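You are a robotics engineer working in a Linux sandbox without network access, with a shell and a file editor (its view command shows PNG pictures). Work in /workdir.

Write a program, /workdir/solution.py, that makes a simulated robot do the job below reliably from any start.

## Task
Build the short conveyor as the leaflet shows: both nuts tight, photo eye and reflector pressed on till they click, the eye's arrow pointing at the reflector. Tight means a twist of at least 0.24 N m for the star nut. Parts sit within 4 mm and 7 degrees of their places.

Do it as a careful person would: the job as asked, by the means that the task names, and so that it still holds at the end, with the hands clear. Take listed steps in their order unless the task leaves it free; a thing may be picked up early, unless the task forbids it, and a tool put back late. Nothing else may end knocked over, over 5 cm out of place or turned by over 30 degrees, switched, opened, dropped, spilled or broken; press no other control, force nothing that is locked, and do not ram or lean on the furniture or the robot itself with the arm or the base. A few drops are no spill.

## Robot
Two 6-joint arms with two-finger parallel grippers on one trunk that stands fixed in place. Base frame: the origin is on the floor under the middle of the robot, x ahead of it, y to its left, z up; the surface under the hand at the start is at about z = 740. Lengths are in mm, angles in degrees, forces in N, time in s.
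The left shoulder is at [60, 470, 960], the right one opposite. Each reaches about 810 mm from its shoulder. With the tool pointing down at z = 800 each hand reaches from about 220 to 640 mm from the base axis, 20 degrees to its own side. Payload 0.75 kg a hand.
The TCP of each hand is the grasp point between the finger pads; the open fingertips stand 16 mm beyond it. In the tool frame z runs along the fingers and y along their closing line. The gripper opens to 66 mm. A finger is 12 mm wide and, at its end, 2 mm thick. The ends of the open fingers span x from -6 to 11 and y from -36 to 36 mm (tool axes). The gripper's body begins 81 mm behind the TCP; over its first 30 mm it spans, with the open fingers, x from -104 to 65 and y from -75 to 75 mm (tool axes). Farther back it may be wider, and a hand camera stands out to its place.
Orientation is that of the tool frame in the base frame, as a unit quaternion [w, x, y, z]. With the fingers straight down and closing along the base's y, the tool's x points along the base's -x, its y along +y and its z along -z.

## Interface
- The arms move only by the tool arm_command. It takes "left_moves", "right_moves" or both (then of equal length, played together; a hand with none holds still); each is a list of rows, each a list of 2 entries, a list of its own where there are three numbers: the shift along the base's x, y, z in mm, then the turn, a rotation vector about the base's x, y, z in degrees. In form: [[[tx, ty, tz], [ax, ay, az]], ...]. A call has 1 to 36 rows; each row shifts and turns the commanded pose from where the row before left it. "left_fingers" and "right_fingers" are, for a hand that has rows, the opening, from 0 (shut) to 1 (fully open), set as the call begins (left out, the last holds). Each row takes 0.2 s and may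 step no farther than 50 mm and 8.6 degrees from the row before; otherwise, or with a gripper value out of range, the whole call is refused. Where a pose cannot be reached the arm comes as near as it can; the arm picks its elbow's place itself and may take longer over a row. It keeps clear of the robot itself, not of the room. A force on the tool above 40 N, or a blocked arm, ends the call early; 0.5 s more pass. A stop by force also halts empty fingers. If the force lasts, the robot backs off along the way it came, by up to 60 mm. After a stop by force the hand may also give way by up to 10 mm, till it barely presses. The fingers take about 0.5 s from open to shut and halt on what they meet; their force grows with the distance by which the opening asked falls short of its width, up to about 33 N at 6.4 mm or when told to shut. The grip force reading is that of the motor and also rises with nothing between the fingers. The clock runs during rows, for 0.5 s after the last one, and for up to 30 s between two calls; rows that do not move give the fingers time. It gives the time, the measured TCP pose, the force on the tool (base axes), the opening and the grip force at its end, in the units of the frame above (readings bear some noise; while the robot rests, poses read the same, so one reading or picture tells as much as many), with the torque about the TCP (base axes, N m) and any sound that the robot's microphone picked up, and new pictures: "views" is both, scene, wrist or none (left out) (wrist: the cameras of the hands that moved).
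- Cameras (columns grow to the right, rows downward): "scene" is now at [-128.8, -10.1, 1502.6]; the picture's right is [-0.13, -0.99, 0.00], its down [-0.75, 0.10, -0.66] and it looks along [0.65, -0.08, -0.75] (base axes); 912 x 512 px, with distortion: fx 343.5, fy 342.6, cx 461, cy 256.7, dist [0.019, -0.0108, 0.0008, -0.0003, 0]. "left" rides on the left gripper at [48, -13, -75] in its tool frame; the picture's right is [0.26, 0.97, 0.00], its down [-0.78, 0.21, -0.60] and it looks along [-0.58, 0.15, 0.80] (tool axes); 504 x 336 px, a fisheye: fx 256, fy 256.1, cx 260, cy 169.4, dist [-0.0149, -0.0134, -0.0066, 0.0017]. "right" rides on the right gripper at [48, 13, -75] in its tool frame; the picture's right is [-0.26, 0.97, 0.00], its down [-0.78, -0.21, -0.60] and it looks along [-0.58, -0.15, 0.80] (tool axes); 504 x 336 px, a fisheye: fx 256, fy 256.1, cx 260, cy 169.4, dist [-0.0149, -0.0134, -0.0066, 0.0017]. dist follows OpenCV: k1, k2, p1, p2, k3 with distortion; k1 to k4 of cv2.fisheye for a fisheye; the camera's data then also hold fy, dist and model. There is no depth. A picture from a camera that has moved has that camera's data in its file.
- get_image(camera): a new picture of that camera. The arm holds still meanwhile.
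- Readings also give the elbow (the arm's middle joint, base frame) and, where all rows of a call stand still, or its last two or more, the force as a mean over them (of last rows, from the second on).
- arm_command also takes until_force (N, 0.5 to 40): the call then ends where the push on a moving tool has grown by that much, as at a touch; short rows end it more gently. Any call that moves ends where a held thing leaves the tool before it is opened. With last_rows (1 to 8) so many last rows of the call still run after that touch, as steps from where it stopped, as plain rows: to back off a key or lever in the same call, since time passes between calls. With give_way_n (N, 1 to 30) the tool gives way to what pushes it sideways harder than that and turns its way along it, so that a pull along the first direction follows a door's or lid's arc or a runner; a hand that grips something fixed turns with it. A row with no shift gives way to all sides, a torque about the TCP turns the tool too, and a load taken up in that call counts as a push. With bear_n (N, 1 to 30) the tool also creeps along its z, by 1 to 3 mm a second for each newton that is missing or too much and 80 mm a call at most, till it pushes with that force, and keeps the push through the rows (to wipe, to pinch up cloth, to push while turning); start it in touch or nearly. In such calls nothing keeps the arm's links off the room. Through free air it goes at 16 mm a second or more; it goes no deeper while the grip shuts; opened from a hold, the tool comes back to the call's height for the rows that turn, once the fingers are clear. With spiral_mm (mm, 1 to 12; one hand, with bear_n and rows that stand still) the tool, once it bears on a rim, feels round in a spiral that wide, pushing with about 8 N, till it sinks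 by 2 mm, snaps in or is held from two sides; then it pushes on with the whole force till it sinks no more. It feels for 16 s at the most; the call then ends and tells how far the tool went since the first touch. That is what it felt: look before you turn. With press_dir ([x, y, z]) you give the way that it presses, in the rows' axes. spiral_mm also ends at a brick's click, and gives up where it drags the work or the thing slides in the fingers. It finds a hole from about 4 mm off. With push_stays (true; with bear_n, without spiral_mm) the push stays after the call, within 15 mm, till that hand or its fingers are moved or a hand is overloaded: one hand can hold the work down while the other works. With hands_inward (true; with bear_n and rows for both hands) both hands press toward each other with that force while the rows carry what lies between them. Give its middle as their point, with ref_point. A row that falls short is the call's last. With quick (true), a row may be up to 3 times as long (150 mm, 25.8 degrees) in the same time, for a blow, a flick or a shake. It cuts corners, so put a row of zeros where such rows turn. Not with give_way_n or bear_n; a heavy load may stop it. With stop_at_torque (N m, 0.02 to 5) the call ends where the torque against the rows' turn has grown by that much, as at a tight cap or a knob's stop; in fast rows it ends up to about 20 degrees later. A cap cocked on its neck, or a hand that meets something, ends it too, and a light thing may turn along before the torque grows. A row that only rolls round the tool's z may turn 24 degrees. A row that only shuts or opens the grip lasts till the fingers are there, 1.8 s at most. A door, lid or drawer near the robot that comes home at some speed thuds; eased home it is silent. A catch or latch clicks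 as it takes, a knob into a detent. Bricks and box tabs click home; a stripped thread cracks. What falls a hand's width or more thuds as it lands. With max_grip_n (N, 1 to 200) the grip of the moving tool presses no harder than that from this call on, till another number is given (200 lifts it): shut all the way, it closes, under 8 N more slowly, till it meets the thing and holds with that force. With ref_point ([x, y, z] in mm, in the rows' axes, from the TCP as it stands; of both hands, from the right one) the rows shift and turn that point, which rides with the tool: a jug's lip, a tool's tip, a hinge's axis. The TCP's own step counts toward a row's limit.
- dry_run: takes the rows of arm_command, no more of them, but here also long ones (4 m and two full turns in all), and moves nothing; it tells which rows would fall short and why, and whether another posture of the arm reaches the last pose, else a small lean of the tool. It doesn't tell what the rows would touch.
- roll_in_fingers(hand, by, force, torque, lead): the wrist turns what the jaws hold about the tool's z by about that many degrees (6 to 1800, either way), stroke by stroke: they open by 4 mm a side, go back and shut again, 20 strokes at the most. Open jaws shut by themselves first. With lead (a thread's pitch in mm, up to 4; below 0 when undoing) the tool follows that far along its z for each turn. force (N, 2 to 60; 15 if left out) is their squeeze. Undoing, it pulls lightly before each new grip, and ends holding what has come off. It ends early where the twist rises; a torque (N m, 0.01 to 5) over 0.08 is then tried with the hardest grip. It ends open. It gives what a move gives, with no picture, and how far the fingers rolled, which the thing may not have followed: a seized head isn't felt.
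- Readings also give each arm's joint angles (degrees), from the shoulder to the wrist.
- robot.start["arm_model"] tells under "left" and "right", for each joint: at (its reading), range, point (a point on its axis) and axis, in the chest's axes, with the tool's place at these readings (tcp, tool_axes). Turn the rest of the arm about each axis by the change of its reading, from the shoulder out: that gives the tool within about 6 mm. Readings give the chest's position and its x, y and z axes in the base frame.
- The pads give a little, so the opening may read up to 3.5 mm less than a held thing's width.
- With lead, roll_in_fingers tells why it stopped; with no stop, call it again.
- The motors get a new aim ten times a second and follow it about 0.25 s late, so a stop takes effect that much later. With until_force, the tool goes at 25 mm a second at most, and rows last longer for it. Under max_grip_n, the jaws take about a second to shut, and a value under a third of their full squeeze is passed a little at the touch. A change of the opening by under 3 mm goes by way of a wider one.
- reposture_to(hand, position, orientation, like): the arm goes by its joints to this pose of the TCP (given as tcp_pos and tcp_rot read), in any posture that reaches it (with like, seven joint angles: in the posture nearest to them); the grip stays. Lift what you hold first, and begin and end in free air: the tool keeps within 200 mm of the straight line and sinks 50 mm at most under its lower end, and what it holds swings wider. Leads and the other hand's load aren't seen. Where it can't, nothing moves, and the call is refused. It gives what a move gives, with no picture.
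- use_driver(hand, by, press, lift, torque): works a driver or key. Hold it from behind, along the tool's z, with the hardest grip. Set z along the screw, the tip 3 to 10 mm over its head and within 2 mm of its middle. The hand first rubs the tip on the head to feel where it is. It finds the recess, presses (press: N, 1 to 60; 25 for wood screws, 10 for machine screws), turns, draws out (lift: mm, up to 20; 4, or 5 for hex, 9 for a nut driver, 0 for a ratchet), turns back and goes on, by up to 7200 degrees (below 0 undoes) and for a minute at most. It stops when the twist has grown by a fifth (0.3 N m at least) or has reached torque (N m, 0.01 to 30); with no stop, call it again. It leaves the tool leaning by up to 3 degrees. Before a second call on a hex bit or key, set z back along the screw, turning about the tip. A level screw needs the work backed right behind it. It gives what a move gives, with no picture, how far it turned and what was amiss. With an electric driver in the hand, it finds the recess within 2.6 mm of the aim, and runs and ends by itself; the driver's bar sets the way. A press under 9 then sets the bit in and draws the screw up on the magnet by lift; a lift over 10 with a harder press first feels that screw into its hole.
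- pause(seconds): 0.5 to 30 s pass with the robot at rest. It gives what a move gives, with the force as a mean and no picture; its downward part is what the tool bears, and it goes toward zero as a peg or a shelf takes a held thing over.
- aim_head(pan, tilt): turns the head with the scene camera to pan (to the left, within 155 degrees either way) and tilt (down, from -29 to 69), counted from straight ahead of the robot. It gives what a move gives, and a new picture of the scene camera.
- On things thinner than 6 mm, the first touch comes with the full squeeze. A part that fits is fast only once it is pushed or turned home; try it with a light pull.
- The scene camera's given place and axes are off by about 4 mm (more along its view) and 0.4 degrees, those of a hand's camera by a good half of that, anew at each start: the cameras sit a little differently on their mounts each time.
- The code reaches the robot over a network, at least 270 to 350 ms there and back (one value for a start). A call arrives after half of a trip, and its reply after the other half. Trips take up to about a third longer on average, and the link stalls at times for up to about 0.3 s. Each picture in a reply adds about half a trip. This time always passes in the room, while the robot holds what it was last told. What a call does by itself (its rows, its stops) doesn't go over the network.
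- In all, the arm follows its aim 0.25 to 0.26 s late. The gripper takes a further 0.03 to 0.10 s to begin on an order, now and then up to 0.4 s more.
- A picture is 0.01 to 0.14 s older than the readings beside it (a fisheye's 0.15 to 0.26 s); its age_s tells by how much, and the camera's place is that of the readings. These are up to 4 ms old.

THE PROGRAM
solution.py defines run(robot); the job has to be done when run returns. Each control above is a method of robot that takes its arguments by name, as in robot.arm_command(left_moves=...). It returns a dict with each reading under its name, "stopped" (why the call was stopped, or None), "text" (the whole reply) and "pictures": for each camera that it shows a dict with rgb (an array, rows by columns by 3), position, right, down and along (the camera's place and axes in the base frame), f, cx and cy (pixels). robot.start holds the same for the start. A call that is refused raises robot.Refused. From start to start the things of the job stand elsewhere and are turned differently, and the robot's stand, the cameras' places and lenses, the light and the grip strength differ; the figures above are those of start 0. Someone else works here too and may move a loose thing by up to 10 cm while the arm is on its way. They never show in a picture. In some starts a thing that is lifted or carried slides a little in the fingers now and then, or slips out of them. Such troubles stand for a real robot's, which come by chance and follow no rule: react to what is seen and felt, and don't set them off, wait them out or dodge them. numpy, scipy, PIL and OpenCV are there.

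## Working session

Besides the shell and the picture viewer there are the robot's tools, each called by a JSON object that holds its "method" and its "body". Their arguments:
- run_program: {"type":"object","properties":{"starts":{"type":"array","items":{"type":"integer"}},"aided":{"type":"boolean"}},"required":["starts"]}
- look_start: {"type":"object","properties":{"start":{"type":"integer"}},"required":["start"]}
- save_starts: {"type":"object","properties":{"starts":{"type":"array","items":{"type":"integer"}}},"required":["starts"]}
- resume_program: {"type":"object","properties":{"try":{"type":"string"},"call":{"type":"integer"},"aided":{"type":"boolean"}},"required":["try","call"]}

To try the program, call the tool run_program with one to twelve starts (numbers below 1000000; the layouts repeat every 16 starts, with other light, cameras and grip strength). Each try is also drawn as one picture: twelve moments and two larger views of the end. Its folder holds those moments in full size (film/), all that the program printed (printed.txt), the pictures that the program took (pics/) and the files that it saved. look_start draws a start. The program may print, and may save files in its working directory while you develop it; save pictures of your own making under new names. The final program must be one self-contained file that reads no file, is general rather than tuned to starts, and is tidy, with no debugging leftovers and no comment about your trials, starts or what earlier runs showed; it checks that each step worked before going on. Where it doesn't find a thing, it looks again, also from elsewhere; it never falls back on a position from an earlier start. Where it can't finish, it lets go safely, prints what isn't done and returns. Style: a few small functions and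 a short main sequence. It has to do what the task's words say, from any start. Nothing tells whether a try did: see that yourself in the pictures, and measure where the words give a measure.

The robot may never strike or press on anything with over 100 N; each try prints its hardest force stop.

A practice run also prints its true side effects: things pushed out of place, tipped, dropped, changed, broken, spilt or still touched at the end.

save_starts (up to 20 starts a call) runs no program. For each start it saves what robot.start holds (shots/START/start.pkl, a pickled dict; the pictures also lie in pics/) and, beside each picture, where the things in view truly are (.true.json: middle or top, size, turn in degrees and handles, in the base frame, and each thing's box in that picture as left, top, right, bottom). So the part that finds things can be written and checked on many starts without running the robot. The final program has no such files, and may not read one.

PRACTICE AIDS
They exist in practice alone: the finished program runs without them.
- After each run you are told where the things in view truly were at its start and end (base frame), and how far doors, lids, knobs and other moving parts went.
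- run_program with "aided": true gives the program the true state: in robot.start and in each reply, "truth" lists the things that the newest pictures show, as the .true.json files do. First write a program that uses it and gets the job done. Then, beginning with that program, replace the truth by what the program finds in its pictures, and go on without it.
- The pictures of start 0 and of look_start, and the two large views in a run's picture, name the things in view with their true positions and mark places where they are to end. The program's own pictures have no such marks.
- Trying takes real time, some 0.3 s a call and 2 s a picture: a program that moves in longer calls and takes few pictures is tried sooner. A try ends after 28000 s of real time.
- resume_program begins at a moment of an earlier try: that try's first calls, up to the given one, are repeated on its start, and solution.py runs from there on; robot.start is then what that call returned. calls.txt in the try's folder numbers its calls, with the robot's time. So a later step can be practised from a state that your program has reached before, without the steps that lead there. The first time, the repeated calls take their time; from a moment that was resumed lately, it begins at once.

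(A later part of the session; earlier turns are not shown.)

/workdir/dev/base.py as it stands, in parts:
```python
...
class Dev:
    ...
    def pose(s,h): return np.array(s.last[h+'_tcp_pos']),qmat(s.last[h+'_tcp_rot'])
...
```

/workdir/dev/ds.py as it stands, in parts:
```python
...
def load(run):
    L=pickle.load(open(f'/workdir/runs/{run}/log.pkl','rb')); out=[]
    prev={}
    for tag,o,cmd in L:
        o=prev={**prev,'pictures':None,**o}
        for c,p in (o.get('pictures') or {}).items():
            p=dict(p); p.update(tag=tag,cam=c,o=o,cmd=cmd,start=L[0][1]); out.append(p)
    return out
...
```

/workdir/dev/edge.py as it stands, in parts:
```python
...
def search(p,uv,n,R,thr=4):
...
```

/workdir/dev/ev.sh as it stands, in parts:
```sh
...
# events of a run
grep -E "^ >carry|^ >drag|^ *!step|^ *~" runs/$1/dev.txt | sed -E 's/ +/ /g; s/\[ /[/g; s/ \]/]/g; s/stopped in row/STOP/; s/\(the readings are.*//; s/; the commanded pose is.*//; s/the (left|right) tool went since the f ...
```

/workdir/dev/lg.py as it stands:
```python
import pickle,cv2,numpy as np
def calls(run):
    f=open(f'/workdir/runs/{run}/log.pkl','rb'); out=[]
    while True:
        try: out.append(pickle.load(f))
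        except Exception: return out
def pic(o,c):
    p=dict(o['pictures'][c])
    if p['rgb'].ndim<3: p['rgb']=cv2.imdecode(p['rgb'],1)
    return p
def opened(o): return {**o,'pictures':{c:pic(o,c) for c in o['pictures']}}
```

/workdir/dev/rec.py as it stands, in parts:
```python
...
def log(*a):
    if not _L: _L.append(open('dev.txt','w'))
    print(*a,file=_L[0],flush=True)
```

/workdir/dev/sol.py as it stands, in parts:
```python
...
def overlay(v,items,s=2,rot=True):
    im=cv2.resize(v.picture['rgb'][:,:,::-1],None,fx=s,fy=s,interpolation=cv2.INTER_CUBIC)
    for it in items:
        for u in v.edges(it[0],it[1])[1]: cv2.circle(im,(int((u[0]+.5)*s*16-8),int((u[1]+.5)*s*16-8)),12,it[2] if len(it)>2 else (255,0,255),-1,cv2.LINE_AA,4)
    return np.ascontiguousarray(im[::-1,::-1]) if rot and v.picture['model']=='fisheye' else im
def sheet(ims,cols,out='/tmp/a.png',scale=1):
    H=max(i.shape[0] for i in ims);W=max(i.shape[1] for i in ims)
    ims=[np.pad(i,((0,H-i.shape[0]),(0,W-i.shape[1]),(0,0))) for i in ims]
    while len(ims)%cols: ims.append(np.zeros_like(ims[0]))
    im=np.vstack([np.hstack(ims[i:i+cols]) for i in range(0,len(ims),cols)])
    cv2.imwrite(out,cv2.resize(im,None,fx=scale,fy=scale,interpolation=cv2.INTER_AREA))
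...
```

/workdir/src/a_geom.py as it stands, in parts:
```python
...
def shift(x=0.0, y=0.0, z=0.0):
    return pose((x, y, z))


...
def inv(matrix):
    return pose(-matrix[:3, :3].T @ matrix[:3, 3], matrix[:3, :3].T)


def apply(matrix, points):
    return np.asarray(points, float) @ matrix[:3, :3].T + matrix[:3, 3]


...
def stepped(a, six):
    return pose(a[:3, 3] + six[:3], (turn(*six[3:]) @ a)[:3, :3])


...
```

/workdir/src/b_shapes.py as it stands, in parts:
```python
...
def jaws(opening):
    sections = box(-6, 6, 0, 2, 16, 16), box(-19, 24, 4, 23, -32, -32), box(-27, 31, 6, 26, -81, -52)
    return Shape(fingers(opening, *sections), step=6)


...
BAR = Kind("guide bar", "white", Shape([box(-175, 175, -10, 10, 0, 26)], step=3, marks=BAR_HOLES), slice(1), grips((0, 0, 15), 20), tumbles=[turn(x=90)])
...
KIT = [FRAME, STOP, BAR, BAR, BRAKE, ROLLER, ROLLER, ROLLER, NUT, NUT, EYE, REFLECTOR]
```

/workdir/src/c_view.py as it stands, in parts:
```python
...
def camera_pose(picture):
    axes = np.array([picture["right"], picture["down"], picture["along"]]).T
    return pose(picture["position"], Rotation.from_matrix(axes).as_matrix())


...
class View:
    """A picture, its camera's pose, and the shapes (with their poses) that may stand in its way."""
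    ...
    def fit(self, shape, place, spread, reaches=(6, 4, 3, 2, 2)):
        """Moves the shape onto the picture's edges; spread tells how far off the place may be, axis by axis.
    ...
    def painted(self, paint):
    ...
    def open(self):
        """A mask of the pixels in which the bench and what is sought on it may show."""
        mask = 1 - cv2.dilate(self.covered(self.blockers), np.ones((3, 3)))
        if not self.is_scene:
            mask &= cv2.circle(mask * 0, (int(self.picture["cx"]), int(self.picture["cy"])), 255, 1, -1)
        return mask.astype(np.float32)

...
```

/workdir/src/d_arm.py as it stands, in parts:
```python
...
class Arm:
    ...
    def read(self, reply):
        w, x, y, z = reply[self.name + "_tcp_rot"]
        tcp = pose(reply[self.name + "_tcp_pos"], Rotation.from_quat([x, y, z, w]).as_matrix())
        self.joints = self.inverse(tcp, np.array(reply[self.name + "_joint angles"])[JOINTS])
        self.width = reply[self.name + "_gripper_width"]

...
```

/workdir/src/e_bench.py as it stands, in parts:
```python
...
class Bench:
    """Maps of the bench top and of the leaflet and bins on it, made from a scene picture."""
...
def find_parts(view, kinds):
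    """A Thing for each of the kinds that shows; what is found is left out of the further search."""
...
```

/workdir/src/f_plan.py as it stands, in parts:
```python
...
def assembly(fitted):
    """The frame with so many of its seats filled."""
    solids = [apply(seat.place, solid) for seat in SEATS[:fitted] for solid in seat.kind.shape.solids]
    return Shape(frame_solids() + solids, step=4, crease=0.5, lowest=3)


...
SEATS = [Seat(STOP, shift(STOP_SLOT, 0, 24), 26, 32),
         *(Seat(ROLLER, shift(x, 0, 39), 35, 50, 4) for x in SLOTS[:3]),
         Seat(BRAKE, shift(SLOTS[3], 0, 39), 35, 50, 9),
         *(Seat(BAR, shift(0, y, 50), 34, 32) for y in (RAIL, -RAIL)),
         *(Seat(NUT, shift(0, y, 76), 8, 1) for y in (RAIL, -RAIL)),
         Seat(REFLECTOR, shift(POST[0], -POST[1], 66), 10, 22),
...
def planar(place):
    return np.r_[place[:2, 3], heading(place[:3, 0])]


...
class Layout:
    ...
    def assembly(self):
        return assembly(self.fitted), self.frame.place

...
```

```bash
cd /workdir; grep -n ">screw" runs/016_start106/dev.txt runs/016_start109/dev.txt; awk '/>screw/{f=1} />check/{f=0} f' runs/016_start106/dev.txt | sed -E 's/ +/ /g; s/\[ /[/g; s/ \]/]/g' | cut -c1-170 | head -70
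```

```text
runs/016_start106/dev.txt:951:   >screw #480 t1136 838.6
runs/016_start106/dev.txt:1071:   >screw #563 t1444 837.1
runs/016_start109/dev.txt:1288:   >screw #646 t1614 837.8
runs/016_start109/dev.txt:1381:   >screw #721 t1901 838.3
 >screw #480 t1136 838.6
 o #482 by 144 z98 d [-1. -2.1 -1.5] tilt [1. 2.] F [3. 3. 4.] w 30.9 Mz 0.05 [(831.0, 166.0)] 
 o #484 by -299 z99 d [0.3 -0.1 0.5] tilt [1. 2.5] F [-5. -8. -2.] w 49.5 Mz -0.01 [(831.0, 166.0)] 
 o #487 by 299 z98 d [-0.6 0.5 -1.1] tilt [1.3 2.8] F [-3. -2. 0.] w 30.7 Mz 0.04 [(830.0, -131.0)] 
 . #489 z99 err [-1.1 -1.7 -3.4 -0.4 0.1 -0.4] F [-11. -16. 0.] w 49.6 Mz 0.08 
 . #490 z99 err [-0.1 0.1 1.2 -0.2 -0.2 0.] F [5. 6. -6.] w 49.6 Mz 0.0 
 o #492 by -300 z100 d [-1. -0.2 -0.2] tilt [0. -0.3] F [-5. -7. -2.] w 49.6 Mz -0.01 [(830.0, -131.0)] 
 o #495 by 299 z99 d [0.3 -0.3 -0.9] tilt [-0. -0.4] F [-3. -6. 1.] w 30.6 Mz 0.1 [(829.0, -69.0)] 
 o #497 by -299 z100 d [-0.2 1.7 0.8] tilt [0.2 -0.3] F [6. 9. 1.] w 49.6 Mz -0.07 [(829.0, -69.0)] 
 o #500 by 299 z100 d [-0.4 1.1 -0.8] tilt [0.2 -0.4] F [-2. -1. -0.] w 30.4 Mz 0.04 [(828.0, -1.0)] 
 o #502 by -299 z99 d [-1. -1. -0.3] tilt [-0. -0.4] F [3. 5. -2.] w 49.8 Mz -0.04 [(828.0, -1.0)] 
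 o #505 by 300 z99 d [0.2 -0.5 -0.8] tilt [-0.2 -0.6] F [6. 9. 0.] w 30.1 Mz 0.02 [(827.0, 61.0)] 
 o #507 by -299 z102 d [1.5 0.4 3.3] tilt [0.2 -0.5] F [4. 5. 0.] w 50.3 Mz 0.0 [(827.0, 61.0)] 
 . #508 z99 err [-1.3 0.8 -0. -0.1 -0. 0.5] F [14. 19. -4.] w 50.3 Mz -0.05 
 . #509 z99 err [-0.2 0.2 0.2 0.2 -0. 0.3] F [9. 13. -4.] w 50.3 Mz 0.04 
 o #513 by 299 z99 d [-0.6 0.3 -0.2] tilt [-0.1 0.1] F [-7. -8. -0.] w 29.9 Mz 0.11 [(826.0, 122.0)] 
 o #515 by -299 z103 d [2.7 0.3 4.4] tilt [-0.1 0.2] F [-1. -3. -1.] w 50.1 Mz -0.03 [(826.0, 122.0)] 
 . #516 z99 err [0.2 0.1 -0.2 0.1 -0.3 0.2] F [13. 18. -3.] w 50.1 Mz -0.05 
 o #520 by 299 z97 d [-0.9 1.3 -1.] tilt [0.3 -0.1] F [-12. -15. -1.] w 30.4 Mz 0.1 [(825.0, -177.0)] 
 o #522 by -299 z99 d [0.7 0.5 1.7] tilt [0.5 -0.] F [6. 10. 1.] w 50.1 Mz 0.01 [(825.0, -177.0)] 
 ~ #525 stopped in row 35 (right hand): the torque grew by the amount asked; the commanded pose is now the measured one
 o #525 by 285 z98 d [-2.8 7. -0.4] tilt [0.7 0.7] F [-7. -10. 0.] w 28.3 Mz -0.3 [(824.0, -75.0)] stopped in row 35 (right hand): the torque grew by
 o #526 by -0 z98 d [0.1 0.1 -0.1] tilt [0.9 0.7] F [11. 16. 5.] w 28.2 Mz 0.37 [(824.0, -75.0)] 
 >let_go #526 t1348 right 40
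 . #528 z143 err [-1.3 -1.1 -3.1 -0.2 0.2 -0.] F [-1. -1. -8.] w 40.0 Mz 0.03 
 >screw #563 t1444 837.1
 o #566 by -194 z103 d [-1.6 0.2 2.8] tilt [4.9 1.3] F [-8. 10. -7.] w 30.9 Mz 0.04 [(831.0, -1.0)] 
 . #568 z97 err [3.4 -3. -1.2 0.2 -0.3 -0.5] F [-11. 14. 0.] w 50.1 Mz -0.04 
 . #569 z97 err [3.1 -2.7 0.7 -0.3 -0.2 -0.3] F [10. -14. -3.] w 50.1 Mz -0.06 
 . #570 z97 err [0.1 -0.2 0.2 -0.2 -0.2 0.3] F [13. -14. -6.] w 50.1 Mz -0.06 
 o #572 by 300 z98 d [-0.4 1. 0.5] tilt [0.2 -0.1] F [-1. 0. -1.] w 50.1 Mz -0.02 [(830.0, -1.0)] 
 o #575 by -295 z98 d [-0.4 0.2 -0.3] tilt [-0.1 0.3] F [1. -4. 2.] w 30.8 Mz 0.11 [(829.0, 65.0)] 
 o #577 by 299 z99 d [1.2 -1.7 1.6] tilt [-0.2 -0.2] F [-1. 0. -1.] w 49.8 Mz -0.02 [(829.0, 65.0)] 
 o #580 by -299 z98 d [0.1 0.9 -1.2] tilt [-0.3 -0.] F [-4. 3. 1.] w 30.7 Mz 0.1 [(828.0, 129.0)] 
 o #582 by 299 z99 d [0.8 -0.1 0.7] tilt [-0.2 -0.] F [-1. 3. -1.] w 49.6 Mz 0.02 [(828.0, 129.0)] 
 o #585 by -300 z98 d [-0.1 0.1 -1.6] tilt [-0.4 0.3] F [-2. -1. -0.] w 30.3 Mz 0.07 [(827.0, -168.0)] 
 o #587 by 299 z99 d [1.2 -1.6 1.3] tilt [-0.3 -0.2] F [-0. 1. -1.] w 50.2 Mz -0.06 [(827.0, -168.0)] 
 o #590 by -299 z98 d [1.1 1.4 -0.9] tilt [-0.7 -0.2] F [-2. -0. -0.] w 30.3 Mz 0.1 [(826.0, -101.0)] 
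 o #592 by 300 z98 d [0.7 1.4 -0.2] tilt [-0.5 0.1] F [-1. 3. -2.] w 49.8 Mz 0.01 [(826.0, -101.0)] 
 o #595 by -300 z98 d [-0.7 -0.2 -0.5] tilt [-0.7 0.6] F [-0. -2. -0.] w 29.9 Mz 0.13 [(825.0, -41.0)] 
 o #597 by 299 z99 d [0.9 -1.1 1.] tilt [-0.8 0.2] F [-4. 3. -2.] w 49.8 Mz -0.08 [(825.0, -41.0)] 
 o #600 by -299 z99 d [0.6 0.3 -0.2] tilt [-0.9 0.4] F [1. -4. -0.] w 29.9 Mz 0.02 [(824.0, 20.0)] 
 o #602 by 300 z99 d [0.9 0.2 0.] tilt [-0.6 0.3] F [-5. 6. -1.] w 50.0 Mz -0.05 [(824.0, 20.0)] 
 ~ #605 stopped in row 20 (left hand): the torque grew by the amount asked; the commanded pose is now the measured one
 o #605 by -228 z98 d [0.9 1.9 -1.1] tilt [-1.2 0.1] F [2. -2. 0.] w 30.1 Mz -0.2 [(824.0, 155.0)] stopped in row 20 (left hand): the torque grew by 
 o #606 by -0 z98 d [-0.1 0.1 -0.1] tilt [-1.2 0.1] F [0. -1. 0.] w 30.1 Mz 0.44 [(824.0, 155.0)] 
 >let_go #606 t1652 left 40
 . #608 z143 err [-0.7 1.1 -2.5 0.4 0.4 -0.2] F [-2. 1. -8.] w 40.1 Mz 0.0 
```

```bash
cd /workdir; for r in 0 1 2 7; do grep roll_in runs/012_start$r/calls.txt | cut -c1-200 | head -4; grep -E "^ *~" runs/012_start$r/dev.txt | grep -iE "roll|stroke|twist" | sed -E 's/ +/ /g' | cut -c1-260 | head -4; done
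```

```text
448 1124.5 s roll_in_fingers
449 1129.9 s roll_in_fingers
450 1132.2 s roll_in_fingers
484 1289.8 s roll_in_fingers
 ~ #448 stopped: the force on the tool changed by as much as was asked; the commanded pose is now the measured one | fingers rolled: 132.0 | strokes: 4
 ~ #449 fingers rolled: 0.0 | strokes: 0 | stopped: the jaws are shut, and hold nothing
 ~ #450 fingers rolled: 0.0 | strokes: 0 | stopped: the jaws are shut, and hold nothing
 ~ #484 fingers rolled: 176.0 | strokes: 5
451 1085.2 s roll_in_fingers
452 1124.4 s roll_in_fingers
453 1150.4 s roll_in_fingers
487 1283.3 s roll_in_fingers
 ~ #451 stopped: the force on the tool changed by as much as was asked; the commanded pose is now the measured one | fingers rolled: 140.0 | strokes: 2
 ~ #452 fingers rolled: 95.0 | strokes: 5 | stopped: the arm has no room for the strokes
 ~ #453 fingers rolled: 3.0 | strokes: 3 | stopped: the arm has no room for the strokes
 ~ #487 fingers rolled: 163.0 | strokes: 5 | stopped: the arm has no room for the strokes
417 1013.0 s roll_in_fingers
418 1044.1 s roll_in_fingers
419 1077.6 s roll_in_fingers
 ~ #417 fingers rolled: 133.0 | strokes: 5 | stopped: the arm has no room for the strokes
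 ~ #418 fingers rolled: 1.0 | strokes: 5 | stopped: the arm has no room for the strokes
 ~ #419 fingers rolled: 0.0 | strokes: 0 | stopped: the grip shut on nothing
443 1083.9 s roll_in_fingers
444 1149.7 s roll_in_fingers
445 1155.3 s roll_in_fingers
480 1286.3 s roll_in_fingers
 ~ #443 fingers rolled: 143.0 | strokes: 5 | stopped: the arm has no room for the strokes
 ~ #444 stopped: the force on the tool changed by as much as was asked; the commanded pose is now the measured one | fingers rolled: 1.0 | strokes: 2
 ~ #445 fingers rolled: 0.0 | strokes: 0 | stopped: the jaws are shut, and hold nothing
 ~ #480 stopped: the force on the tool changed by as much as was asked; the commanded pose is now the measured one | fingers rolled: 270.0 | strokes: 3
```

```bash
cd /workdir; cat runs/01[2-6]*/dev.txt | grep -E "^ *~" | sed -E 's/ +/ /g; s/#[0-9]+//; s/-?[0-9]+(\.[0-9]+)?/N/g; s/left|right/H/g' | sort | uniq -c | sort -rn | cut -c1-330 | head -24
```

```text
    169  ~  stopped in row N (H hand): the force on the tool changed by as much as was asked; the commanded pose now lies on the row's line, as far along as the tool got
     51  ~  the H tool went since the first touch: [N, N, N] | stopped in row N (H hand): it sank and bears again, or is held from two sides; the commanded pose is now the measured one
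     40  ~  the H tool went since the first touch: [N, N, N]
     39  ~^^^^^^^^^^^^^
     25  ~  stopped in row N (H hand): the force on the tool passed its limit at N N (the readings are from after the stop); the commanded pose is now the measured one
     14  ~  the H tool went since the first touch: [N, N, N] | stopped in row N (H hand): the force on the tool passed its limit at N N (the readings are from after the stop); the commanded pose is now the measured one
     10  ~  heard: snap
      8  ~  stopped in row N (H hand): the torque grew by the amount asked; the commanded pose is now the measured one
      7  ~~~~^^^^^^^
      7  ~  fingers rolled: N | strokes: N | stopped: the arm has no room for the strokes
      6  ~~~~~~~~~~~~~~~~~~~^^
      5  ~~~~~~~~~~~~~^^^^^^^^^^^^^^^^^^^^^^^^^^^^^^^^^^
      5  ~~~~~~~~~~~~^^
      5  ~~~~~~~~~~^^^^^^^^^^^^^^^^^^^^^^^^^^^^^^^^^^^^^^^^^^^^^^^^^^^^
      5  ~~~~~~~~~^^^^^^^^^^^^^^^^^^^^^^^^^^^^^^^^^^^^^^^^^^^^^^
      5  ~~~~~~~~^^^^^^^^^^^^^^^^^
      5  ~  stopped in row N (H hand): the arm was blocked (hand on something outside); the commanded pose is now the measured one
      5  ~  fingers rolled: N | strokes: N | stopped: the jaws are shut, and hold nothing
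      4  ~~~~~~~~~~~~~~~~~^^
      4  ~  stopped: the force on the tool changed by as much as was asked; the commanded pose is now the measured one | fingers rolled: N | strokes: N
      4  ~  stopped in row N (H hand): the held thing H the tool; the commanded pose is now the measured one
      3  ~~~~~~~~~~^^^^^^^^^^^^
      3  ~~~~~~~~~~^^^^^^^^^^^
      3  ~~~~~~~~~^^^^^^^^^^^^^^^^^^^^^^^^^^^^^^^^^^^^^^^^^^^^^^^^^^^^^^^^^^^^^^^^^^^^^^^^^
```

```bash
cd /workdir; for r in runs/016_start1{00,01,03,04,06,08,09,10,11} runs/015_start{0,1,5}; do echo == $r steps $(grep -c '^>step' $r/dev.txt); head -3000 $r/dev.txt | awk '/>fit .*seat[56] /{f=1} />clear_hands/{f=0} f' | awk '/>insert/{g=1} />let_go/{g=0} />line_up/{g=0} g&&/^ *(\.|p) #/{print} /T guide/&&c{print; c=0} />check/{c=1}' | sed -E 's/ +/ /g; s/\[ /[/g; s/ \]/]/g; s/stopped in row.*/STOP/; s/ w [0-9.]+ Mz.*//; s/ F None//; s/guide bar est-true//' | awk '/^ \./{last=$0; next} {if(last)print last; last=""; print}' | cut -c1-120; done
```

```text
== runs/016_start100 steps 23
 . #430 z80 err [0.1 -0. 6.8 -0.2 -0.1 0.3] F [-11. -12. 14.]
 p #431 8 {'spiral_mm': 4} z83.2 d [-0.8 -1. -3.3] F [-3.15, 1.31, 11.14] went [-0.5, -1.1, -3.5] STOP
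 . #432 z76 err [0.4 1.3 6.5 0.3 -0.4 -0.1] F [-15. -20. 11.]
 p #434 8 z82.7 d [-0. 0. -0.] F [6.39, 12.52, 9.31] went None 
 . #435 z76 err [0.5 1.5 7. 0.3 -0.2 -0.2] F [-16. -21. 0.]
 p #436 8 {'spiral_mm': 4} z82.5 d [0.3 0.5 -0.2] F [-7.2, -7.75, 11.3] went [0.1, 0.2, -0.2] STOP
 . #437 z75 err [0.9 1.9 6.8 0.4 -0.3 -0.2] F [1. 3. 16.]
 p #439 8 z82.4 d [-0.1 -0.2 0.1] F [5.97, 10.49, 9.96] went None 
 . #440 z75 err [0.8 1.8 7.1 0.7 -0.3 -0.2] F [-17. -22. 1.]
 p #441 8 {'spiral_mm': 4} z75.4 d [0.4 -0.5 -7.2] F [-9.64, -10.55, 10.01] went [0.3, -0.5, -6.0] STOP
 p #443 8 z75.4 d [-0.2 -0.1 0.] F [-0.4, 0.03, 7.58] went None 
 T  [-1.4 -1. 1.1] yaw -0.2 true 180 tilt 0 [385. -30. 803.]
 . #479 z78 err [0.3 -0.8 4.6 -0.2 -0.4 -0.2] F [3. -6. 17.]
 p #481 8 {'spiral_mm': 4} z77.8 d [0.4 0.1 -5.1] F [-1.29, 0.78, 11.53] went [0.7, 0.1, -5.0] 
 p #483 8 z77.8 d [-0.1 0. 0.] F [2.78, -2.49, 11.7] went None 
 T  [0.2 -0.6 0.8] yaw 0.0 true 0 tilt 0 [385. 133. 803.]
== runs/016_start101 steps 23
 . #429 z71 err [0.1 0.1 3.5 0.3 -0.3 0.2] F [-7. -7. 9.]
 p #430 8 {'spiral_mm': 4} z70.6 d [-1.1 -0.7 -4.3] F [-0.99, -0.72, 10.34] went [-1.0, -0.7, -4.4] STOP
 p #432 8 z70.6 d [0.7 1. 0.] F [1.89, 3.82, 7.88] went None 
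 T  [-2.1 -1.8 1.5] yaw 2.8 true 3 tilt 1 [386. -35. 801.]
 . #467 z100 err [0.4 -0.9 3.9 -0.3 -0.1 -0.1] F [2. -3. 12.]
 p #468 8 {'spiral_mm': 4} z74.7 d [-0.3 0.5 -29.] F [0.87, -1.79, 6.98] went [-0.3, 0.5, -29.1] STOP
 . #469 z70 err [0.2 -0.2 5.1 -0.1 0.1 -0.1] F [-14. 16. 13.]
 p #471 8 z74.7 d [-0. -0.1 -0.1] F [-8.43, 9.42, 12.36] went None 
 . #472 z70 err [0.2 -0.3 5. -0.1 -0. -0.1] F [6. -5. 10.]
 p #473 8 {'spiral_mm': 4} z70.4 d [-1.9 1.4 -4.3] F [1.38, -0.44, 10.98] went [-1.5, 1.4, -4.3] STOP
 p #475 8 z70.3 d [0.3 0.1 -0.1] F [0.46, -0.81, 9.68] went None 
 T  [-0.8 -2.2 1.7] yaw 2.8 true -176 tilt 1 [375. 129. 801.]
== runs/016_start103 steps 17
== runs/016_start104 steps 541
 . #410 z73 err [0.8 -0.6 -1. 0.1 -0. -0.1] F [0. 2. 6.]
 p #412 8 z71.6 d [0. -0. -0.3] F [0.61, 4.14, 12.43] went None 
 T  [-3. 0.7 2.1] yaw 10.0 true -170 tilt 1 [388. -50. 801.]
 . #442 z100 err [1.5 -1.4 5.4 -0.4 -0.5 -0.1] F [6. -6. 17.]
 p #443 8 {'spiral_mm': 4} z78.8 d [-1.2 2.7 -26.8] F [2.0, -4.56, 9.82] went [-1.2, 2.5, -26.9] STOP
 . #444 z72 err [-0.3 -0.8 4. -0.3 -0.2 -0.2] F [-11. 14. 10.]
 p #446 8 z75.8 d [0.1 -0.4 -0.1] F [-11.3, 13.06, 10.88] went None 
 . #447 z71 err [-0.1 -1.3 4.3 -0.3 -0.2 -0.2] F [6. -7. 10.]
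 p #448 8 {'spiral_mm': 4} z73.0 d [-1.5 0.8 -2.7] F [0.41, -0.78, 11.04] went [-1.4, 0.9, -2.8] STOP
 . #449 z71 err [0.7 -0.8 0.1 0.2 0.4 -0.] F [-11. 12. 6.]
 p #451 8 z71.4 d [0.3 -0.3 -0.] F [-10.87, 11.77, 10.41] went None 
 T  [-1.8 0.1 1.5] yaw 10.2 true 11 tilt 1 [358. 112. 801.]
== runs/016_start106 steps 20
 . #409 z69 err [0.6 0. 1. 0.2 0.1 0.2] F [-1. -0. 9.]
 p #411 8 z71.2 d [-0.3 -0.3 1.3] F [1.57, 3.04, 10.91] went None 
 T  [4.1 -0.2 2.5] yaw 9.8 true -170 tilt 1 [384. -50. 801.]
 . #444 z100 err [0.1 -0.1 4.4 0. -0.2 -0.3] F [2. -3. 14.]
 p #445 8 {'spiral_mm': 4} z78.1 d [0.4 2.7 -26.4] F [0.24, -2.26, 9.78] went [0.4, 3.0, -26.6] STOP
 . #446 z71 err [0. 0.1 3.7 -0.3 -0.2 -0.4] F [-12. 15. 11.]
 p #448 8 z74.9 d [-0.1 -0.9 0.1] F [-7.77, 8.12, 12.08] went None 
 . #449 z71 err [-0. -0.8 4.4 -0. -0.2 -0.6] F [5. -6. 9.]
 p #450 8 {'spiral_mm': 4} z70.4 d [-1.6 1.3 -4.6] F [1.8, -2.67, 10.75] went [-1.5, 1.3, -4.3] STOP
 p #452 8 z70.7 d [0.5 -0.2 0.3] F [2.52, -2.73, 10.38] went None 
 T  [5.4 -0.6 1.5] yaw 10.0 true 10 tilt 1 [355. 112. 801.]
== runs/016_start108 steps 24
 . #407 z71 err [0.5 0.4 1. 0. -0. -0.2] F [1. 1. 8.]
 p #409 8 z71.5 d [0. 0. -0.1] F [1.02, 0.3, 11.22] went None 
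 T  [1.5 -0.9 2.7] yaw 9.4 true 10 tilt 1 [383. -50. 801.]
 . #437 z72 err [0.5 0.3 1.3 0.2 -0.2 -0.1] F [-9. 13. 4.]
 p #439 8 z72.5 d [0.3 0.1 -0.8] F [-8.52, 12.74, 11.79] went None 
 T  [3.5 -1. 1.9] yaw 9.4 true 10 tilt 1 [355. 111. 801.]
== runs/016_start109 steps 25
 . #545 z102 err [0.8 1.9 5. 0.5 -0.3 -0.2] F [4. 7. 13.]
 p #546 8 {'spiral_mm': 4} z77.8 d [-2.6 -2.9 -29.5] F [2.49, 5.2, 9.05] went [-2.5, -2.9, -29.9] STOP
 . #547 z73 err [0.6 1.1 4.5 0.5 -0.3 0.1] F [-12. -15. 8.]
 p #549 8 z77.4 d [0.5 0.1 -0.1] F [4.27, 8.67, 9.07] went None 
 . #550 z73 err [1. 1.5 5.1 0.4 -0.3 -0.1] F [-13. -19. 1.]
 p #551 8 {'spiral_mm': 4} z72.6 d [0.9 0.2 -5.6] F [-3.1, -3.97, 10.77] went [0.6, 0.0, -4.8] STOP
 p #553 8 z72.5 d [-0.2 -0. -0.] F [3.77, 6.74, 11.07] went None 
 T  [-0.7 -1.8 1.9] yaw 8.6 true 9 tilt 1 [387. -44. 801.]
 . #586 z80 err [-0.1 -0.6 3.6 -0.3 -0.3 0.1] F [-3. 3. 8.]
 p #587 8 {'spiral_mm': 4} z76.0 d [-1.8 1.7 -7.9] F [0.23, -0.46, 10.99] went [-1.5, 1.4, -7.7] STOP
 p #589 8 z76.0 d [0.5 -0.5 0.] F [3.15, -3.02, 9.99] went None 
 T  [-0.1 -1.9 2.1] yaw 9.1 true 10 tilt 1 [359. 117. 801.]
== runs/016_start110 steps 22
 . #465 z73 err [0.1 -0.2 2.8 0.3 -0.3 0.2] F [-4. -7. 8.]
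 p #467 8 z75.8 d [0.1 0.2 -0.1] F [-4.04, -4.92, 10.51] went None 
 T  [4.4 -5.1 0.6] yaw -0.2 true -180 tilt 3 [411. -33. 804.]
 . #494 z100 err [1.5 -0.4 4.2 -0.3 -0.2 -0.1] F [3. -5. 14.]
 p #495 8 {'spiral_mm': 4} z70.6 d [-0.9 1.5 -33.6] F [0.54, -0.93, 9.07] went [-0.8, 1.1, -33.5] STOP
 p #497 8 z70.6 d [0.3 -0.2 0.] F [1.57, -1.85, 9.98] went None 
 T  [3.9 -4.9 2.9] yaw -0.3 true 0 tilt 1 [411. 131. 800.]
== runs/016_start111 steps 22
 . #450 z72 err [1.2 -0.4 3.9 0.1 -0.1 0.2] F [-0. -2. 16.]
 p #452 8 {'spiral_mm': 4} z74.6 d [-1.8 -0. -0.8] F [3.79, 0.48, 11.16] went [-1.6, 0.0, -0.8] 
 . #453 z72 err [1.1 0. 6.2 0.4 -0.2 -0.2] F [-16. -22. 2.]
 p #455 8 z74.9 d [-0.2 -0. -2.8] F [-0.24, 3.99, 10.9] went None 
 . #456 z72 err [-0. 0. 3.5 0.5 -0.3 -0.6] F [-15. -21. -0.]
 p #458 8 z74.8 d [-0. 0.1 -0.2] F [-12.98, -17.46, 8.33] went None 
 T  [-8.5 1. -1.2] yaw -0.2 true 180 tilt 4 [382. -41. 805.]
 . #489 z102 err [0.2 -1. 6.9 -0.4 -0.4 -0.] F [-8. 9. 16.]
 p #490 8 {'spiral_mm': 4} z81.9 d [1. 3.8 -26.9] F [-1.58, 0.14, 10.57] went [0.8, 3.8, -27.1] STOP
 . #491 z77 err [-0.2 -0.2 1.8 -0.4 0.1 -0.2] F [-12. 14. 9.]
 p #493 8 z78.8 d [0.1 -0.3 0.1] F [-10.66, 12.16, 11.71] went None 
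 T  [-9.1 2.5 2.9] yaw -0.3 true -1 tilt 3 [383. 123. 805.]
== runs/015_start0 steps 9
== runs/015_start1 steps 11
== runs/015_start5 steps 12
```

```bash
cd /workdir; ls runs/016_start111 runs/016_start110; ls runs/016_start111/pics | head -8; ls runs/016_start111/pics | wc -l; ls runs/016_start111/ov | wc -l; grep -A9 '>check' runs/016_start111/dev.txt | sed -n 56,70p | cut -c1-140; cat runs/016_start111/pics/$(ls runs/016_start111/pics | grep 'left.json' | tail -1) | head -c 700; sed -n 455,464p runs/016_start111/calls.txt
```

```text
runs/016_start110:
calls.txt
dev.txt
film.png
log.pkl
ov
printed.txt
solution.py

runs/016_start111:
calls.txt
dev.txt
film.png
ov
printed.txt
solution.py
0
663
   >check #460 t1189 right guide bar[375.1 -38.4 790.   -0.1   0. ] seat5
    >look_at_frame #462 t1192 
     fit 0462_0 0.74 [-0.5 -0.6 -1.2 -0.2 -0.7 -0.5]
     T frame est-true [-8.9  2.1  0.8] yaw 179.5 true 180 tilt 1 [383.  41. 780.]
    <look_at_frame [374.7  43.  738.8 179.5   0.8]
    fit 0462_2 0.88 [ 0.7 -1.7  1.8 -2.3 -1.1  0.3]
    T guide bar est-true [-8.5  1.  -1.2] yaw -0.2 true 180 tilt 4 [382. -41. 805.]
    T frame est-true [-8.3  2.   2. ] yaw 179.5 true 180 tilt 1 [383.  41. 780.]
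>clear_hands #462 t1192
>survey #462 t1192
--
   >check #495 t1266 left guide bar[373.6 123.4 790.    0.1   0. ] seat6
    >look_at_frame #497 t1269 
     fit 0497_0 0.61 [-0.3  0.6  2.5 -0.4 -0.   0. ]
     fit 0497_1 0.66 [-0.5  0.9 -1.9 -0.3  0.2  0.4]
455 1181.4 s arm_command
456 1182.5 s arm_command
457 1184.2 s arm_command
458 1185.5 s arm_command
459 1186.9 s arm_command
460 1189.0 s arm_command
461 1190.5 s arm_command
462 1191.5 s arm_command
463 1199.3 s arm_command
464 1200.7 s aim_headls: cannot access 'runs/016_start111/pics': No such file or directory
ls: cannot access 'runs/016_start111/pics': No such file or directory
ls: cannot access 'runs/016_start111/pics': No such file or directory
cat: runs/016_start111/pics/: No such file or directory
```

```bash
cd /workdir; ls runs/*/log.pkl | cut -d/ -f2 | tr '\n' ' '; cat > dev/t40.py <<'EOF'
from sol import *
import re
out=[]
for lp in sorted(glob.glob('/workdir/runs/01[1-6]*/log.pkl')):
    run=lp.split('/')[-2]
    if run[:3] in('013','014','015'): continue
    L=open(f'/workdir/runs/{run}/dev.txt').read().split('\n'); C=calls(run)
    for i,l in enumerate(L):
        m=re.search(r'>check #(\d+) t\d+ (left|right) .* seat(\d+)',l)
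        if not m: continue
        n=int(m[1])+2; h=m[2]; s=int(m[3])
        if n>=len(C) or h not in C[n][4]['pictures']: continue
        fs=sorted(glob.glob(f'/workdir/runs/{run}/ov/{n:04d}_*.pkl'),key=lambda f:int(f.split('_')[-1][:-4]))
        P=[pickle.load(open(f,'rb')) for f in fs]
        T=[x for x in C[n][4]['truth'] if SEATS[s].kind.name in x['name']]; F=[x for x in C[n][4]['truth'] if 'frame' in x['name']]
        if not T or not F: continue
        t=min(T,key=lambda t:np.linalg.norm(t['centre']-P[-1][1][:3,3]))
        out.append(dict(run=run,n=n,seat=s,pic=C[n][4]['pictures'][h],cam=P[0][0],frame0=P[0][1],start=P[-1][1],dz=t['centre'][2]-F[0]['centre'][2],tilt=t['tilt'],h=h,tcp=(C[n][4][h+'_tcp_pos'],C[n][4][h+'_tcp_rot'])))
pickle.dump(out,open('/workdir/dev/checks.pkl','wb')); print(len(out))
EOF
cd dev; python3 t40.py
```

```text
003_start0 004_start0 006_start0 006_start1 008_start0 008_start1 008_start13 008_start14 008_start2 008_start3 008_start4 008_start5 008_start6 008_start7 008_start8 008_start9 009_start12 009_start7 010_start0 010_start5 010_start6 010_start8 011_start0 011_start1 011_start2 011_start4 011_start5 011_start7 012_start0 012_start1 012_start2 012_start4 012_start5 012_start7 013_start0 014_start0 014_start1 014_start5 015_start0 015_start1 015_start2 015_start3 015_start4 015_start5 016_start100 016_start101 016_start102 016_start103 016_start105 016_start106 016_start107 016_start110 82
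```

```bash
cd /workdir/dev; cat > t41.py <<'EOF'
from sol import *
D=pickle.load(open('checks.pkl','rb'))
res={}
for d in D:
    seat=SEATS[d['seat']]; kind=seat.kind
    p=dict(d['pic']); p['rgb']=cv2.imdecode(p['rgb'],1)
    q=d['tcp'][1]; tcp=pose(d['tcp'][0],Rotation.from_quat(q[1:]+q[:1]).as_matrix())
    tool=d['cam']@inv(inv(tcp)@camera_pose(p))
    v=View(p,d['cam'],[(jaws(66),tool),(kind.shape,d['start'])])
    A=assembly(d['seat'])
    fs,frame=max((v.fit(A,shift(z=z)@d['frame0'],(6,6,6,1,1,2),(8,6,4,3,2,2)) for z in (0,5)),key=first)
    v.blockers[-1]=A,frame
    tg=min((frame@seat.place@a for a in kind.alike),key=lambda t:np.abs(t-d['start'])[:3,:3].sum())
    lo,hi=kind.shape.bounds; ax=np.eye(3)[(hi-lo).argmax()]; ends=(lo+hi)/2+np.outer((-.5,.5),ax*(hi-lo))
    half=(hi-lo).max()/2; across=np.cross(tg[:3,:3]@ax,(0,0,1))
    def start(a,b): return stepped(tg,np.r_[0,0,(a+b)/2,across*np.degrees((b-a)/2/half)])
    fits=[v.fit(kind.shape,start(a,b),(2,2,3,2,2,1),(4,3,2,2)) for a,b in ((0,0),(0,8),(8,0),(0,16),(16,0),(8,8),(16,16))]
    k=int(np.argmax([f[0]-0.03*(i>0) for i,f in enumerate(fits)]))
    def off(P): return (apply(inv(frame)@P,ends)-apply(inv(frame)@tg,ends))
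    res.setdefault(kind.name,[]).append(f"{d['run'][1:3]}/{d['run'][9:]} s{d['seat']} dz{d['dz']:.0f} t{d['tilt']:.0f} fr{fs:.2f} | {fits[0][0]:.2f} {off(fits[0][1])[:,2].round(1)}"+(f" | k{k} {fits[k][0]:.2f} {off(fits[k][1])[:,2].round(1)}" if k else ''))
for k,r in res.items():
    print(k)
    for x in r: print('  ',x)
EOF
python3 t41.py
```

```text
end stop
   11/0 s0 dz13 t0 fr0.77 | 1.00 [-0.  0.]
   11/1 s0 dz11 t1 fr0.86 | 1.00 [1.1 0.6]
   11/2 s0 dz13 t0 fr0.82 | 1.00 [ 0.2 -0.1]
   11/5 s0 dz13 t0 fr0.82 | 0.98 [0.6 0.6]
   11/7 s0 dz11 t1 fr0.79 | 0.96 [1.5 1.1]
   12/0 s0 dz10 t1 fr0.85 | 0.83 [0.4 0.1]
   12/1 s0 dz10 t1 fr0.86 | 0.87 [0.8 0.8]
   12/2 s0 dz10 t1 fr0.80 | 0.98 [0.8 0.8]
   12/4 s0 dz13 t0 fr0.80 | 1.00 [0.4 0.5]
   12/7 s0 dz10 t1 fr0.76 | 0.76 [1.5 0.8]
   16/100 s0 dz13 t0 fr0.85 | 0.95 [0.9 0.6]
   16/101 s0 dz10 t1 fr0.81 | 0.89 [-0.1  0.1]
   16/103 s0 dz10 t1 fr0.79 | 0.97 [0.2 0.3]
   16/105 s0 dz10 t1 fr0.80 | 0.96 [-0.4  0.1]
   16/106 s0 dz10 t1 fr0.82 | 0.98 [-0.7  0.8]
   16/110 s0 dz10 t1 fr0.83 | 0.98 [-0.6  0. ]
plain roller
   11/7 s1 dz-3 t90 fr0.90 | 0.76 [-0.5 -0.5]
   12/0 s1 dz-3 t90 fr0.96 | 0.91 [-0.9 -0.7]
   12/0 s2 dz-4 t90 fr0.89 | 0.90 [-0.6 -0.2]
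   12/0 s3 dz-5 t90 fr0.86 | 0.73 [-0.  -0.3]
   12/1 s1 dz-3 t90 fr0.87 | 0.82 [-0.9 -1.3]
   12/1 s2 dz-4 t90 fr0.79 | 0.80 [ 0.1 -0.8]
   12/1 s3 dz-5 t90 fr0.79 | 0.62 [ 0.2 -0.8]
   12/2 s1 dz-3 t90 fr0.81 | 0.78 [-0.6 -0.9]
   12/2 s2 dz-4 t90 fr0.83 | 0.90 [-0.2 -1. ]
   12/2 s3 dz-5 t90 fr0.83 | 0.76 [-0.2 -1.7]
   12/4 s1 dz-4 t90 fr0.87 | 0.82 [-0.6 -0.3]
   12/4 s2 dz-4 t90 fr0.93 | 0.88 [0.2 0.1]
   12/4 s3 dz-4 t90 fr0.83 | 0.93 [ 0.  -1.2]
   12/7 s1 dz-3 t90 fr0.86 | 0.74 [-0.8 -0.4]
   12/7 s2 dz-4 t90 fr0.80 | 0.70 [ 0.1 -0. ]
   12/7 s3 dz-5 t90 fr0.68 | 0.64 [-0.3 -2. ]
   16/100 s1 dz-4 t90 fr0.90 | 0.83 [-1.1 -1.2]
   16/100 s2 dz-4 t90 fr0.84 | 0.84 [-0.2 -0.6]
   16/100 s3 dz-4 t90 fr0.75 | 0.87 [0.9 0.2]
   16/101 s1 dz-3 t90 fr0.86 | 0.73 [-0.4 -0.6]
   16/101 s2 dz-4 t90 fr0.73 | 0.84 [0.4 0.1]
   16/101 s3 dz-5 t90 fr0.75 | 0.66 [-0.2 -0. ]
   16/103 s1 dz7 t96 fr0.89 | 0.43 [0.1 1.7]
   16/103 s2 dz-4 t90 fr0.81 | 0.92 [-0.2 -0.6]
   16/106 s1 dz-3 t90 fr0.84 | 0.88 [-0.6 -1.2]
   16/106 s2 dz-4 t90 fr0.75 | 0.72 [ 0.7 -1.3]
   16/106 s3 dz-5 t90 fr0.73 | 0.82 [ 0.8 -1.3]
   16/110 s1 dz-2 t90 fr0.89 | 0.72 [-0.8 -0.3]
   16/110 s2 dz-3 t90 fr0.78 | 0.70 [-0.4 -2.2]
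   16/110 s3 dz-5 t90 fr0.83 | 0.76 [-0.7 -1.7]
brake roller
   12/0 s4 dz-6 t90 fr0.81 | 0.84 [-0.1 -2.1]
   12/1 s4 dz-6 t90 fr0.71 | 0.87 [-0.2 -2.2]
   12/2 s4 dz-6 t90 fr0.78 | 0.91 [-0.6 -1.1]
   12/7 s4 dz-6 t90 fr0.60 | 0.79 [-0.9 -2.6]
   16/100 s4 dz5 t96 fr0.73 | 0.19 [0.4 0.6] | k3 0.45 [ 0.4 15.8]
   16/101 s4 dz-6 t90 fr0.73 | 0.79 [-1.3 -0.9]
   16/106 s4 dz-6 t90 fr0.74 | 0.73 [-0.4 -1.1]
   16/110 s4 dz-6 t90 fr0.72 | 0.78 [ 0.1 -0.7]
guide bar
   12/0 s5 dz21 t1 fr0.89 | 1.00 [ 0.2 -1.8]
   12/0 s6 dz21 t1 fr0.81 | 0.98 [ 0.6 -1.5]
   12/1 s5 dz21 t1 fr0.75 | 0.99 [ 0.3 -0.5]
   12/1 s6 dz21 t1 fr0.72 | 0.96 [0.4 0.7]
   12/2 s5 dz21 t1 fr0.82 | 0.97 [ 0.4 -0.2]
   12/2 s6 dz49 t25 fr0.44 | 0.39 [-0.9  0.1]
   12/7 s5 dz21 t1 fr0.83 | 0.96 [ 0.8 -0.4]
   12/7 s6 dz30 t6 fr0.62 | 0.41 [-0.2  0. ] | k3 0.50 [ 1.6 15.5]
   16/100 s5 dz21 t0 fr0.74 | 0.86 [0.9 0.9] | k2 0.95 [3.3 0.5]
   16/100 s6 dz21 t0 fr0.71 | 0.84 [1.6 1.2] | k1 0.95 [2.1 1.5]
   16/101 s5 dz21 t1 fr0.72 | 0.97 [-0.8  1.2]
   16/101 s6 dz21 t1 fr0.75 | 0.97 [0.6 1.1]
   16/106 s5 dz21 t1 fr0.81 | 0.98 [-0.1  0.9]
   16/106 s6 dz21 t1 fr0.73 | 0.97 [-0.3  0.2]
   16/110 s5 dz25 t3 fr0.78 | 0.97 [-2.7  8.1]
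   16/110 s6 dz21 t1 fr0.63 | 0.93 [-2.4  1.5]
star nut
   12/0 s7 dz51 t1 fr0.72 | 0.39 [0.6 0.6] | k5 0.49 [7.5 7.7]
   12/0 s8 dz51 t1 fr0.71 | 0.36 [0.3 0.5]
   12/1 s7 dz51 t1 fr0.81 | 0.37 [1.3 1.3] | k5 0.46 [8.1 8.1]
   12/7 s7 dz51 t1 fr0.56 | 0.32 [1.2 1.2] | k5 0.49 [8. 8.]
   12/7 s8 dz54 t6 fr0.50 | 0.23 [-0.2 -0.2] | k5 0.28 [8.1 8.1]
   16/101 s7 dz44 t1 fr0.70 | 0.29 [-0.7 -0.7] | k2 0.37 [8.1 0.3]
   16/106 s7 dz44 t1 fr0.69 | 0.28 [-0.  -0.1] | k4 0.33 [15.4  0.2]
   16/106 s8 dz44 t1 fr0.73 | 0.41 [0.5 0.6]
reflector
   12/0 s9 dz35 t131 fr0.18 | 0.13 [0.6 0.6] | k1 0.27 [4.3 4.3]
   12/7 s9 dz-772 t102 fr0.45 | 0.13 [0.4 0.4] | k4 0.19 [8.1 8.1]
   16/106 s9 dz44 t1 fr0.72 | 0.86 [-0.3 -0.3]
photo eye
   16/106 s10 dz41 t1 fr0.70 | 0.95 [-0.4 -0.4]
```

```bash
cd /workdir; head -4000 runs/016_start104/dev.txt | grep -E "^ >carry|<pick|^!step" | sed -E 's/ +/ /g; s/\[ /[/g; s/ \]/]/g' | cut -c1-120 | sed -n '1,70p' | grep -A1 -E "nut|step" | grep -v '^--' | head -44
```

```text
 >carry #69 t242 star nut[559.1 -211.5 740. 8. 0.] seat8 
 <pick plan(17.5 right g5 [559. -210. 763.5 -23.4 0.] [320. -30. 30.])
 >carry #92 t300 star nut[320. -30. 740. -30. 0.] seat8 
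 <pick plan(6.2 left g6 [320.6 -26.1 763. 120.2 10.] [320. 210. 30.])
 >carry #459 t1152 star nut[452.3 -299.4 740. 36. 0.] seat7 
 <pick plan(1.8 right g5 [449.8 -297.7 763.1 -175.9 0.] None)
 >carry #517 t1300 star nut[385.5 -49.2 819.7 -49.9 4.1] seat7 
 >carry #533 t1365 star nut[320. 210. 740. -150. 0.] seat7 
 <pick plan(19.0 left g5 [319.9 211.5 762.8 120.1 0.] [295. 180. 0.])
 >carry #554 t1418 star nut[295. 180. 740. -120. 0.] seat7 
 <pick plan(21.9 left g5 [297.4 179. 763. 90. 0.] [345. 180. 30.])
 >carry #575 t1463 star nut[345. 180. 740. -150. 0.] seat7 
 <pick plan(19.0 left g5 [344.9 179.7 763.3 119.8 0.] [295. 180. 0.])
 >carry #594 t1505 star nut[295. 180. 740. -120. 0.] seat7 
 <pick plan(22.0 left g5 [294. 180.6 762.9 89.7 0.] [345. 180. 30.])
 >carry #613 t1546 star nut[345. 180. 740. -150. 0.] seat7 
 <pick plan(19.0 left g5 [345. 180.3 763.2 119.9 0.] [295. 180. 0.])
 >carry #633 t1590 star nut[295. 180. 740. -120. 0.] seat7 
 <pick plan(21.9 left g5 [296.8 178.8 763. 90.1 0.] [345. 180. 30.])
 >carry #654 t1634 star nut[345. 180. 740. -150. 0.] seat7 
 <pick plan(19.0 left g5 [345.8 178.7 763.3 119.8 0.] [295. 180. 0.])
 >carry #673 t1676 star nut[295. 180. 740. -120. 0.] seat7 
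 <pick plan(21.9 left g5 [296.1 181.3 763. 90.2 0.] [345. 180. 30.])
 >carry #694 t1720 star nut[345. 180. 740. -150. 0.] seat7 
 <pick plan(19.0 left g5 [345.1 180.1 763.1 120.2 0.] [295. 180. 0.])
 >carry #715 t1764 star nut[295. 180. 740. -120. 0.] seat7 
 <pick plan(21.9 left g5 [295. 181. 762.9 90.1 0.] [345. 180. 30.])
 >carry #734 t1806 star nut[345. 180. 740. -150. 0.] seat7 
 <pick plan(19.0 left g5 [345.5 178.7 763.1 121. 0.] [295. 180. 0.])
 >carry #753 t1852 star nut[295. 180. 740. -120. 0.] seat7 
 <pick plan(21.9 left g5 [294.4 179. 763. 89.6 0.] [345. 180. 30.])
 >carry #773 t1895 star nut[345. 180. 740. -150. 0.] seat7 
 <pick plan(19.0 left g5 [344.7 180.7 763.4 119. 0.] [295. 180. 0.])
 >carry #794 t1945 star nut[295. 180. 740. -120. 0.] seat7 
 <pick plan(21.9 left g5 [295.1 182. 762.9 90.7 0.] [345. 180. 30.])
 >carry #813 t1987 star nut[345. 180. 740. -150. 0.] seat7 
 <pick plan(19.0 left g5 [345.4 179.9 763.1 120. 0.] [295. 180. 0.])
 >carry #832 t2031 star nut[295. 180. 740. -120. 0.] seat7 
 <pick plan(21.9 left g5 [296.6 180.7 763. 90.3 0.] [345. 180. 30.])
 >carry #851 t2072 star nut[345. 180. 740. -150. 0.] seat7 
 <pick plan(19.0 left g5 [342. 181.6 763.2 119.8 0.] [295. 180. 0.])
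 >carry #870 t2114 star nut[295. 180. 740. -120. 0.] seat7 
 <pick plan(21.9 left g5 [295.5 180.7 763. 90.6 0.] [345. 180. 30.])
 >carry #890 t2158 star nut[345. 180. 740. -150. 0.] seat7 
```

```bash
cd /workdir/dev; cat > t42.py <<'EOF'
from sol import *
C=calls('016_start107')
n,tag,name,kw,o=[c for c in C if c[2]=='aim_head'][0]
p=pic(o,'scene'); v=View(p,camera_pose(p)); b=Bench(v); v.open=v.open*b.pixels
m=(v.painted('white')*v.open*255).astype(np.uint8)
T=find_parts(v,KIT); v.blockers=[]
for t in T:
    if t.kind is BAR: print(planar(t.place))
print([(t['centre'],t['yaw']) for t in o['truth'] if 'bar' in t['name']])
sheet([overlay(v,[t.body for t in T],1),cv2.cvtColor(m,cv2.COLOR_GRAY2BGR)//2+cv2.cvtColor(b.pixels*100,cv2.COLOR_GRAY2BGR)],1)
EOF
python3 t42.py
```

```text
[921.1  119.37  79.56]
[715.88  22.73  80.16]
[([294.0, 18.0, 753.0], -89.0), ([348.0, -66.0, 753.0], -86.0)]
```

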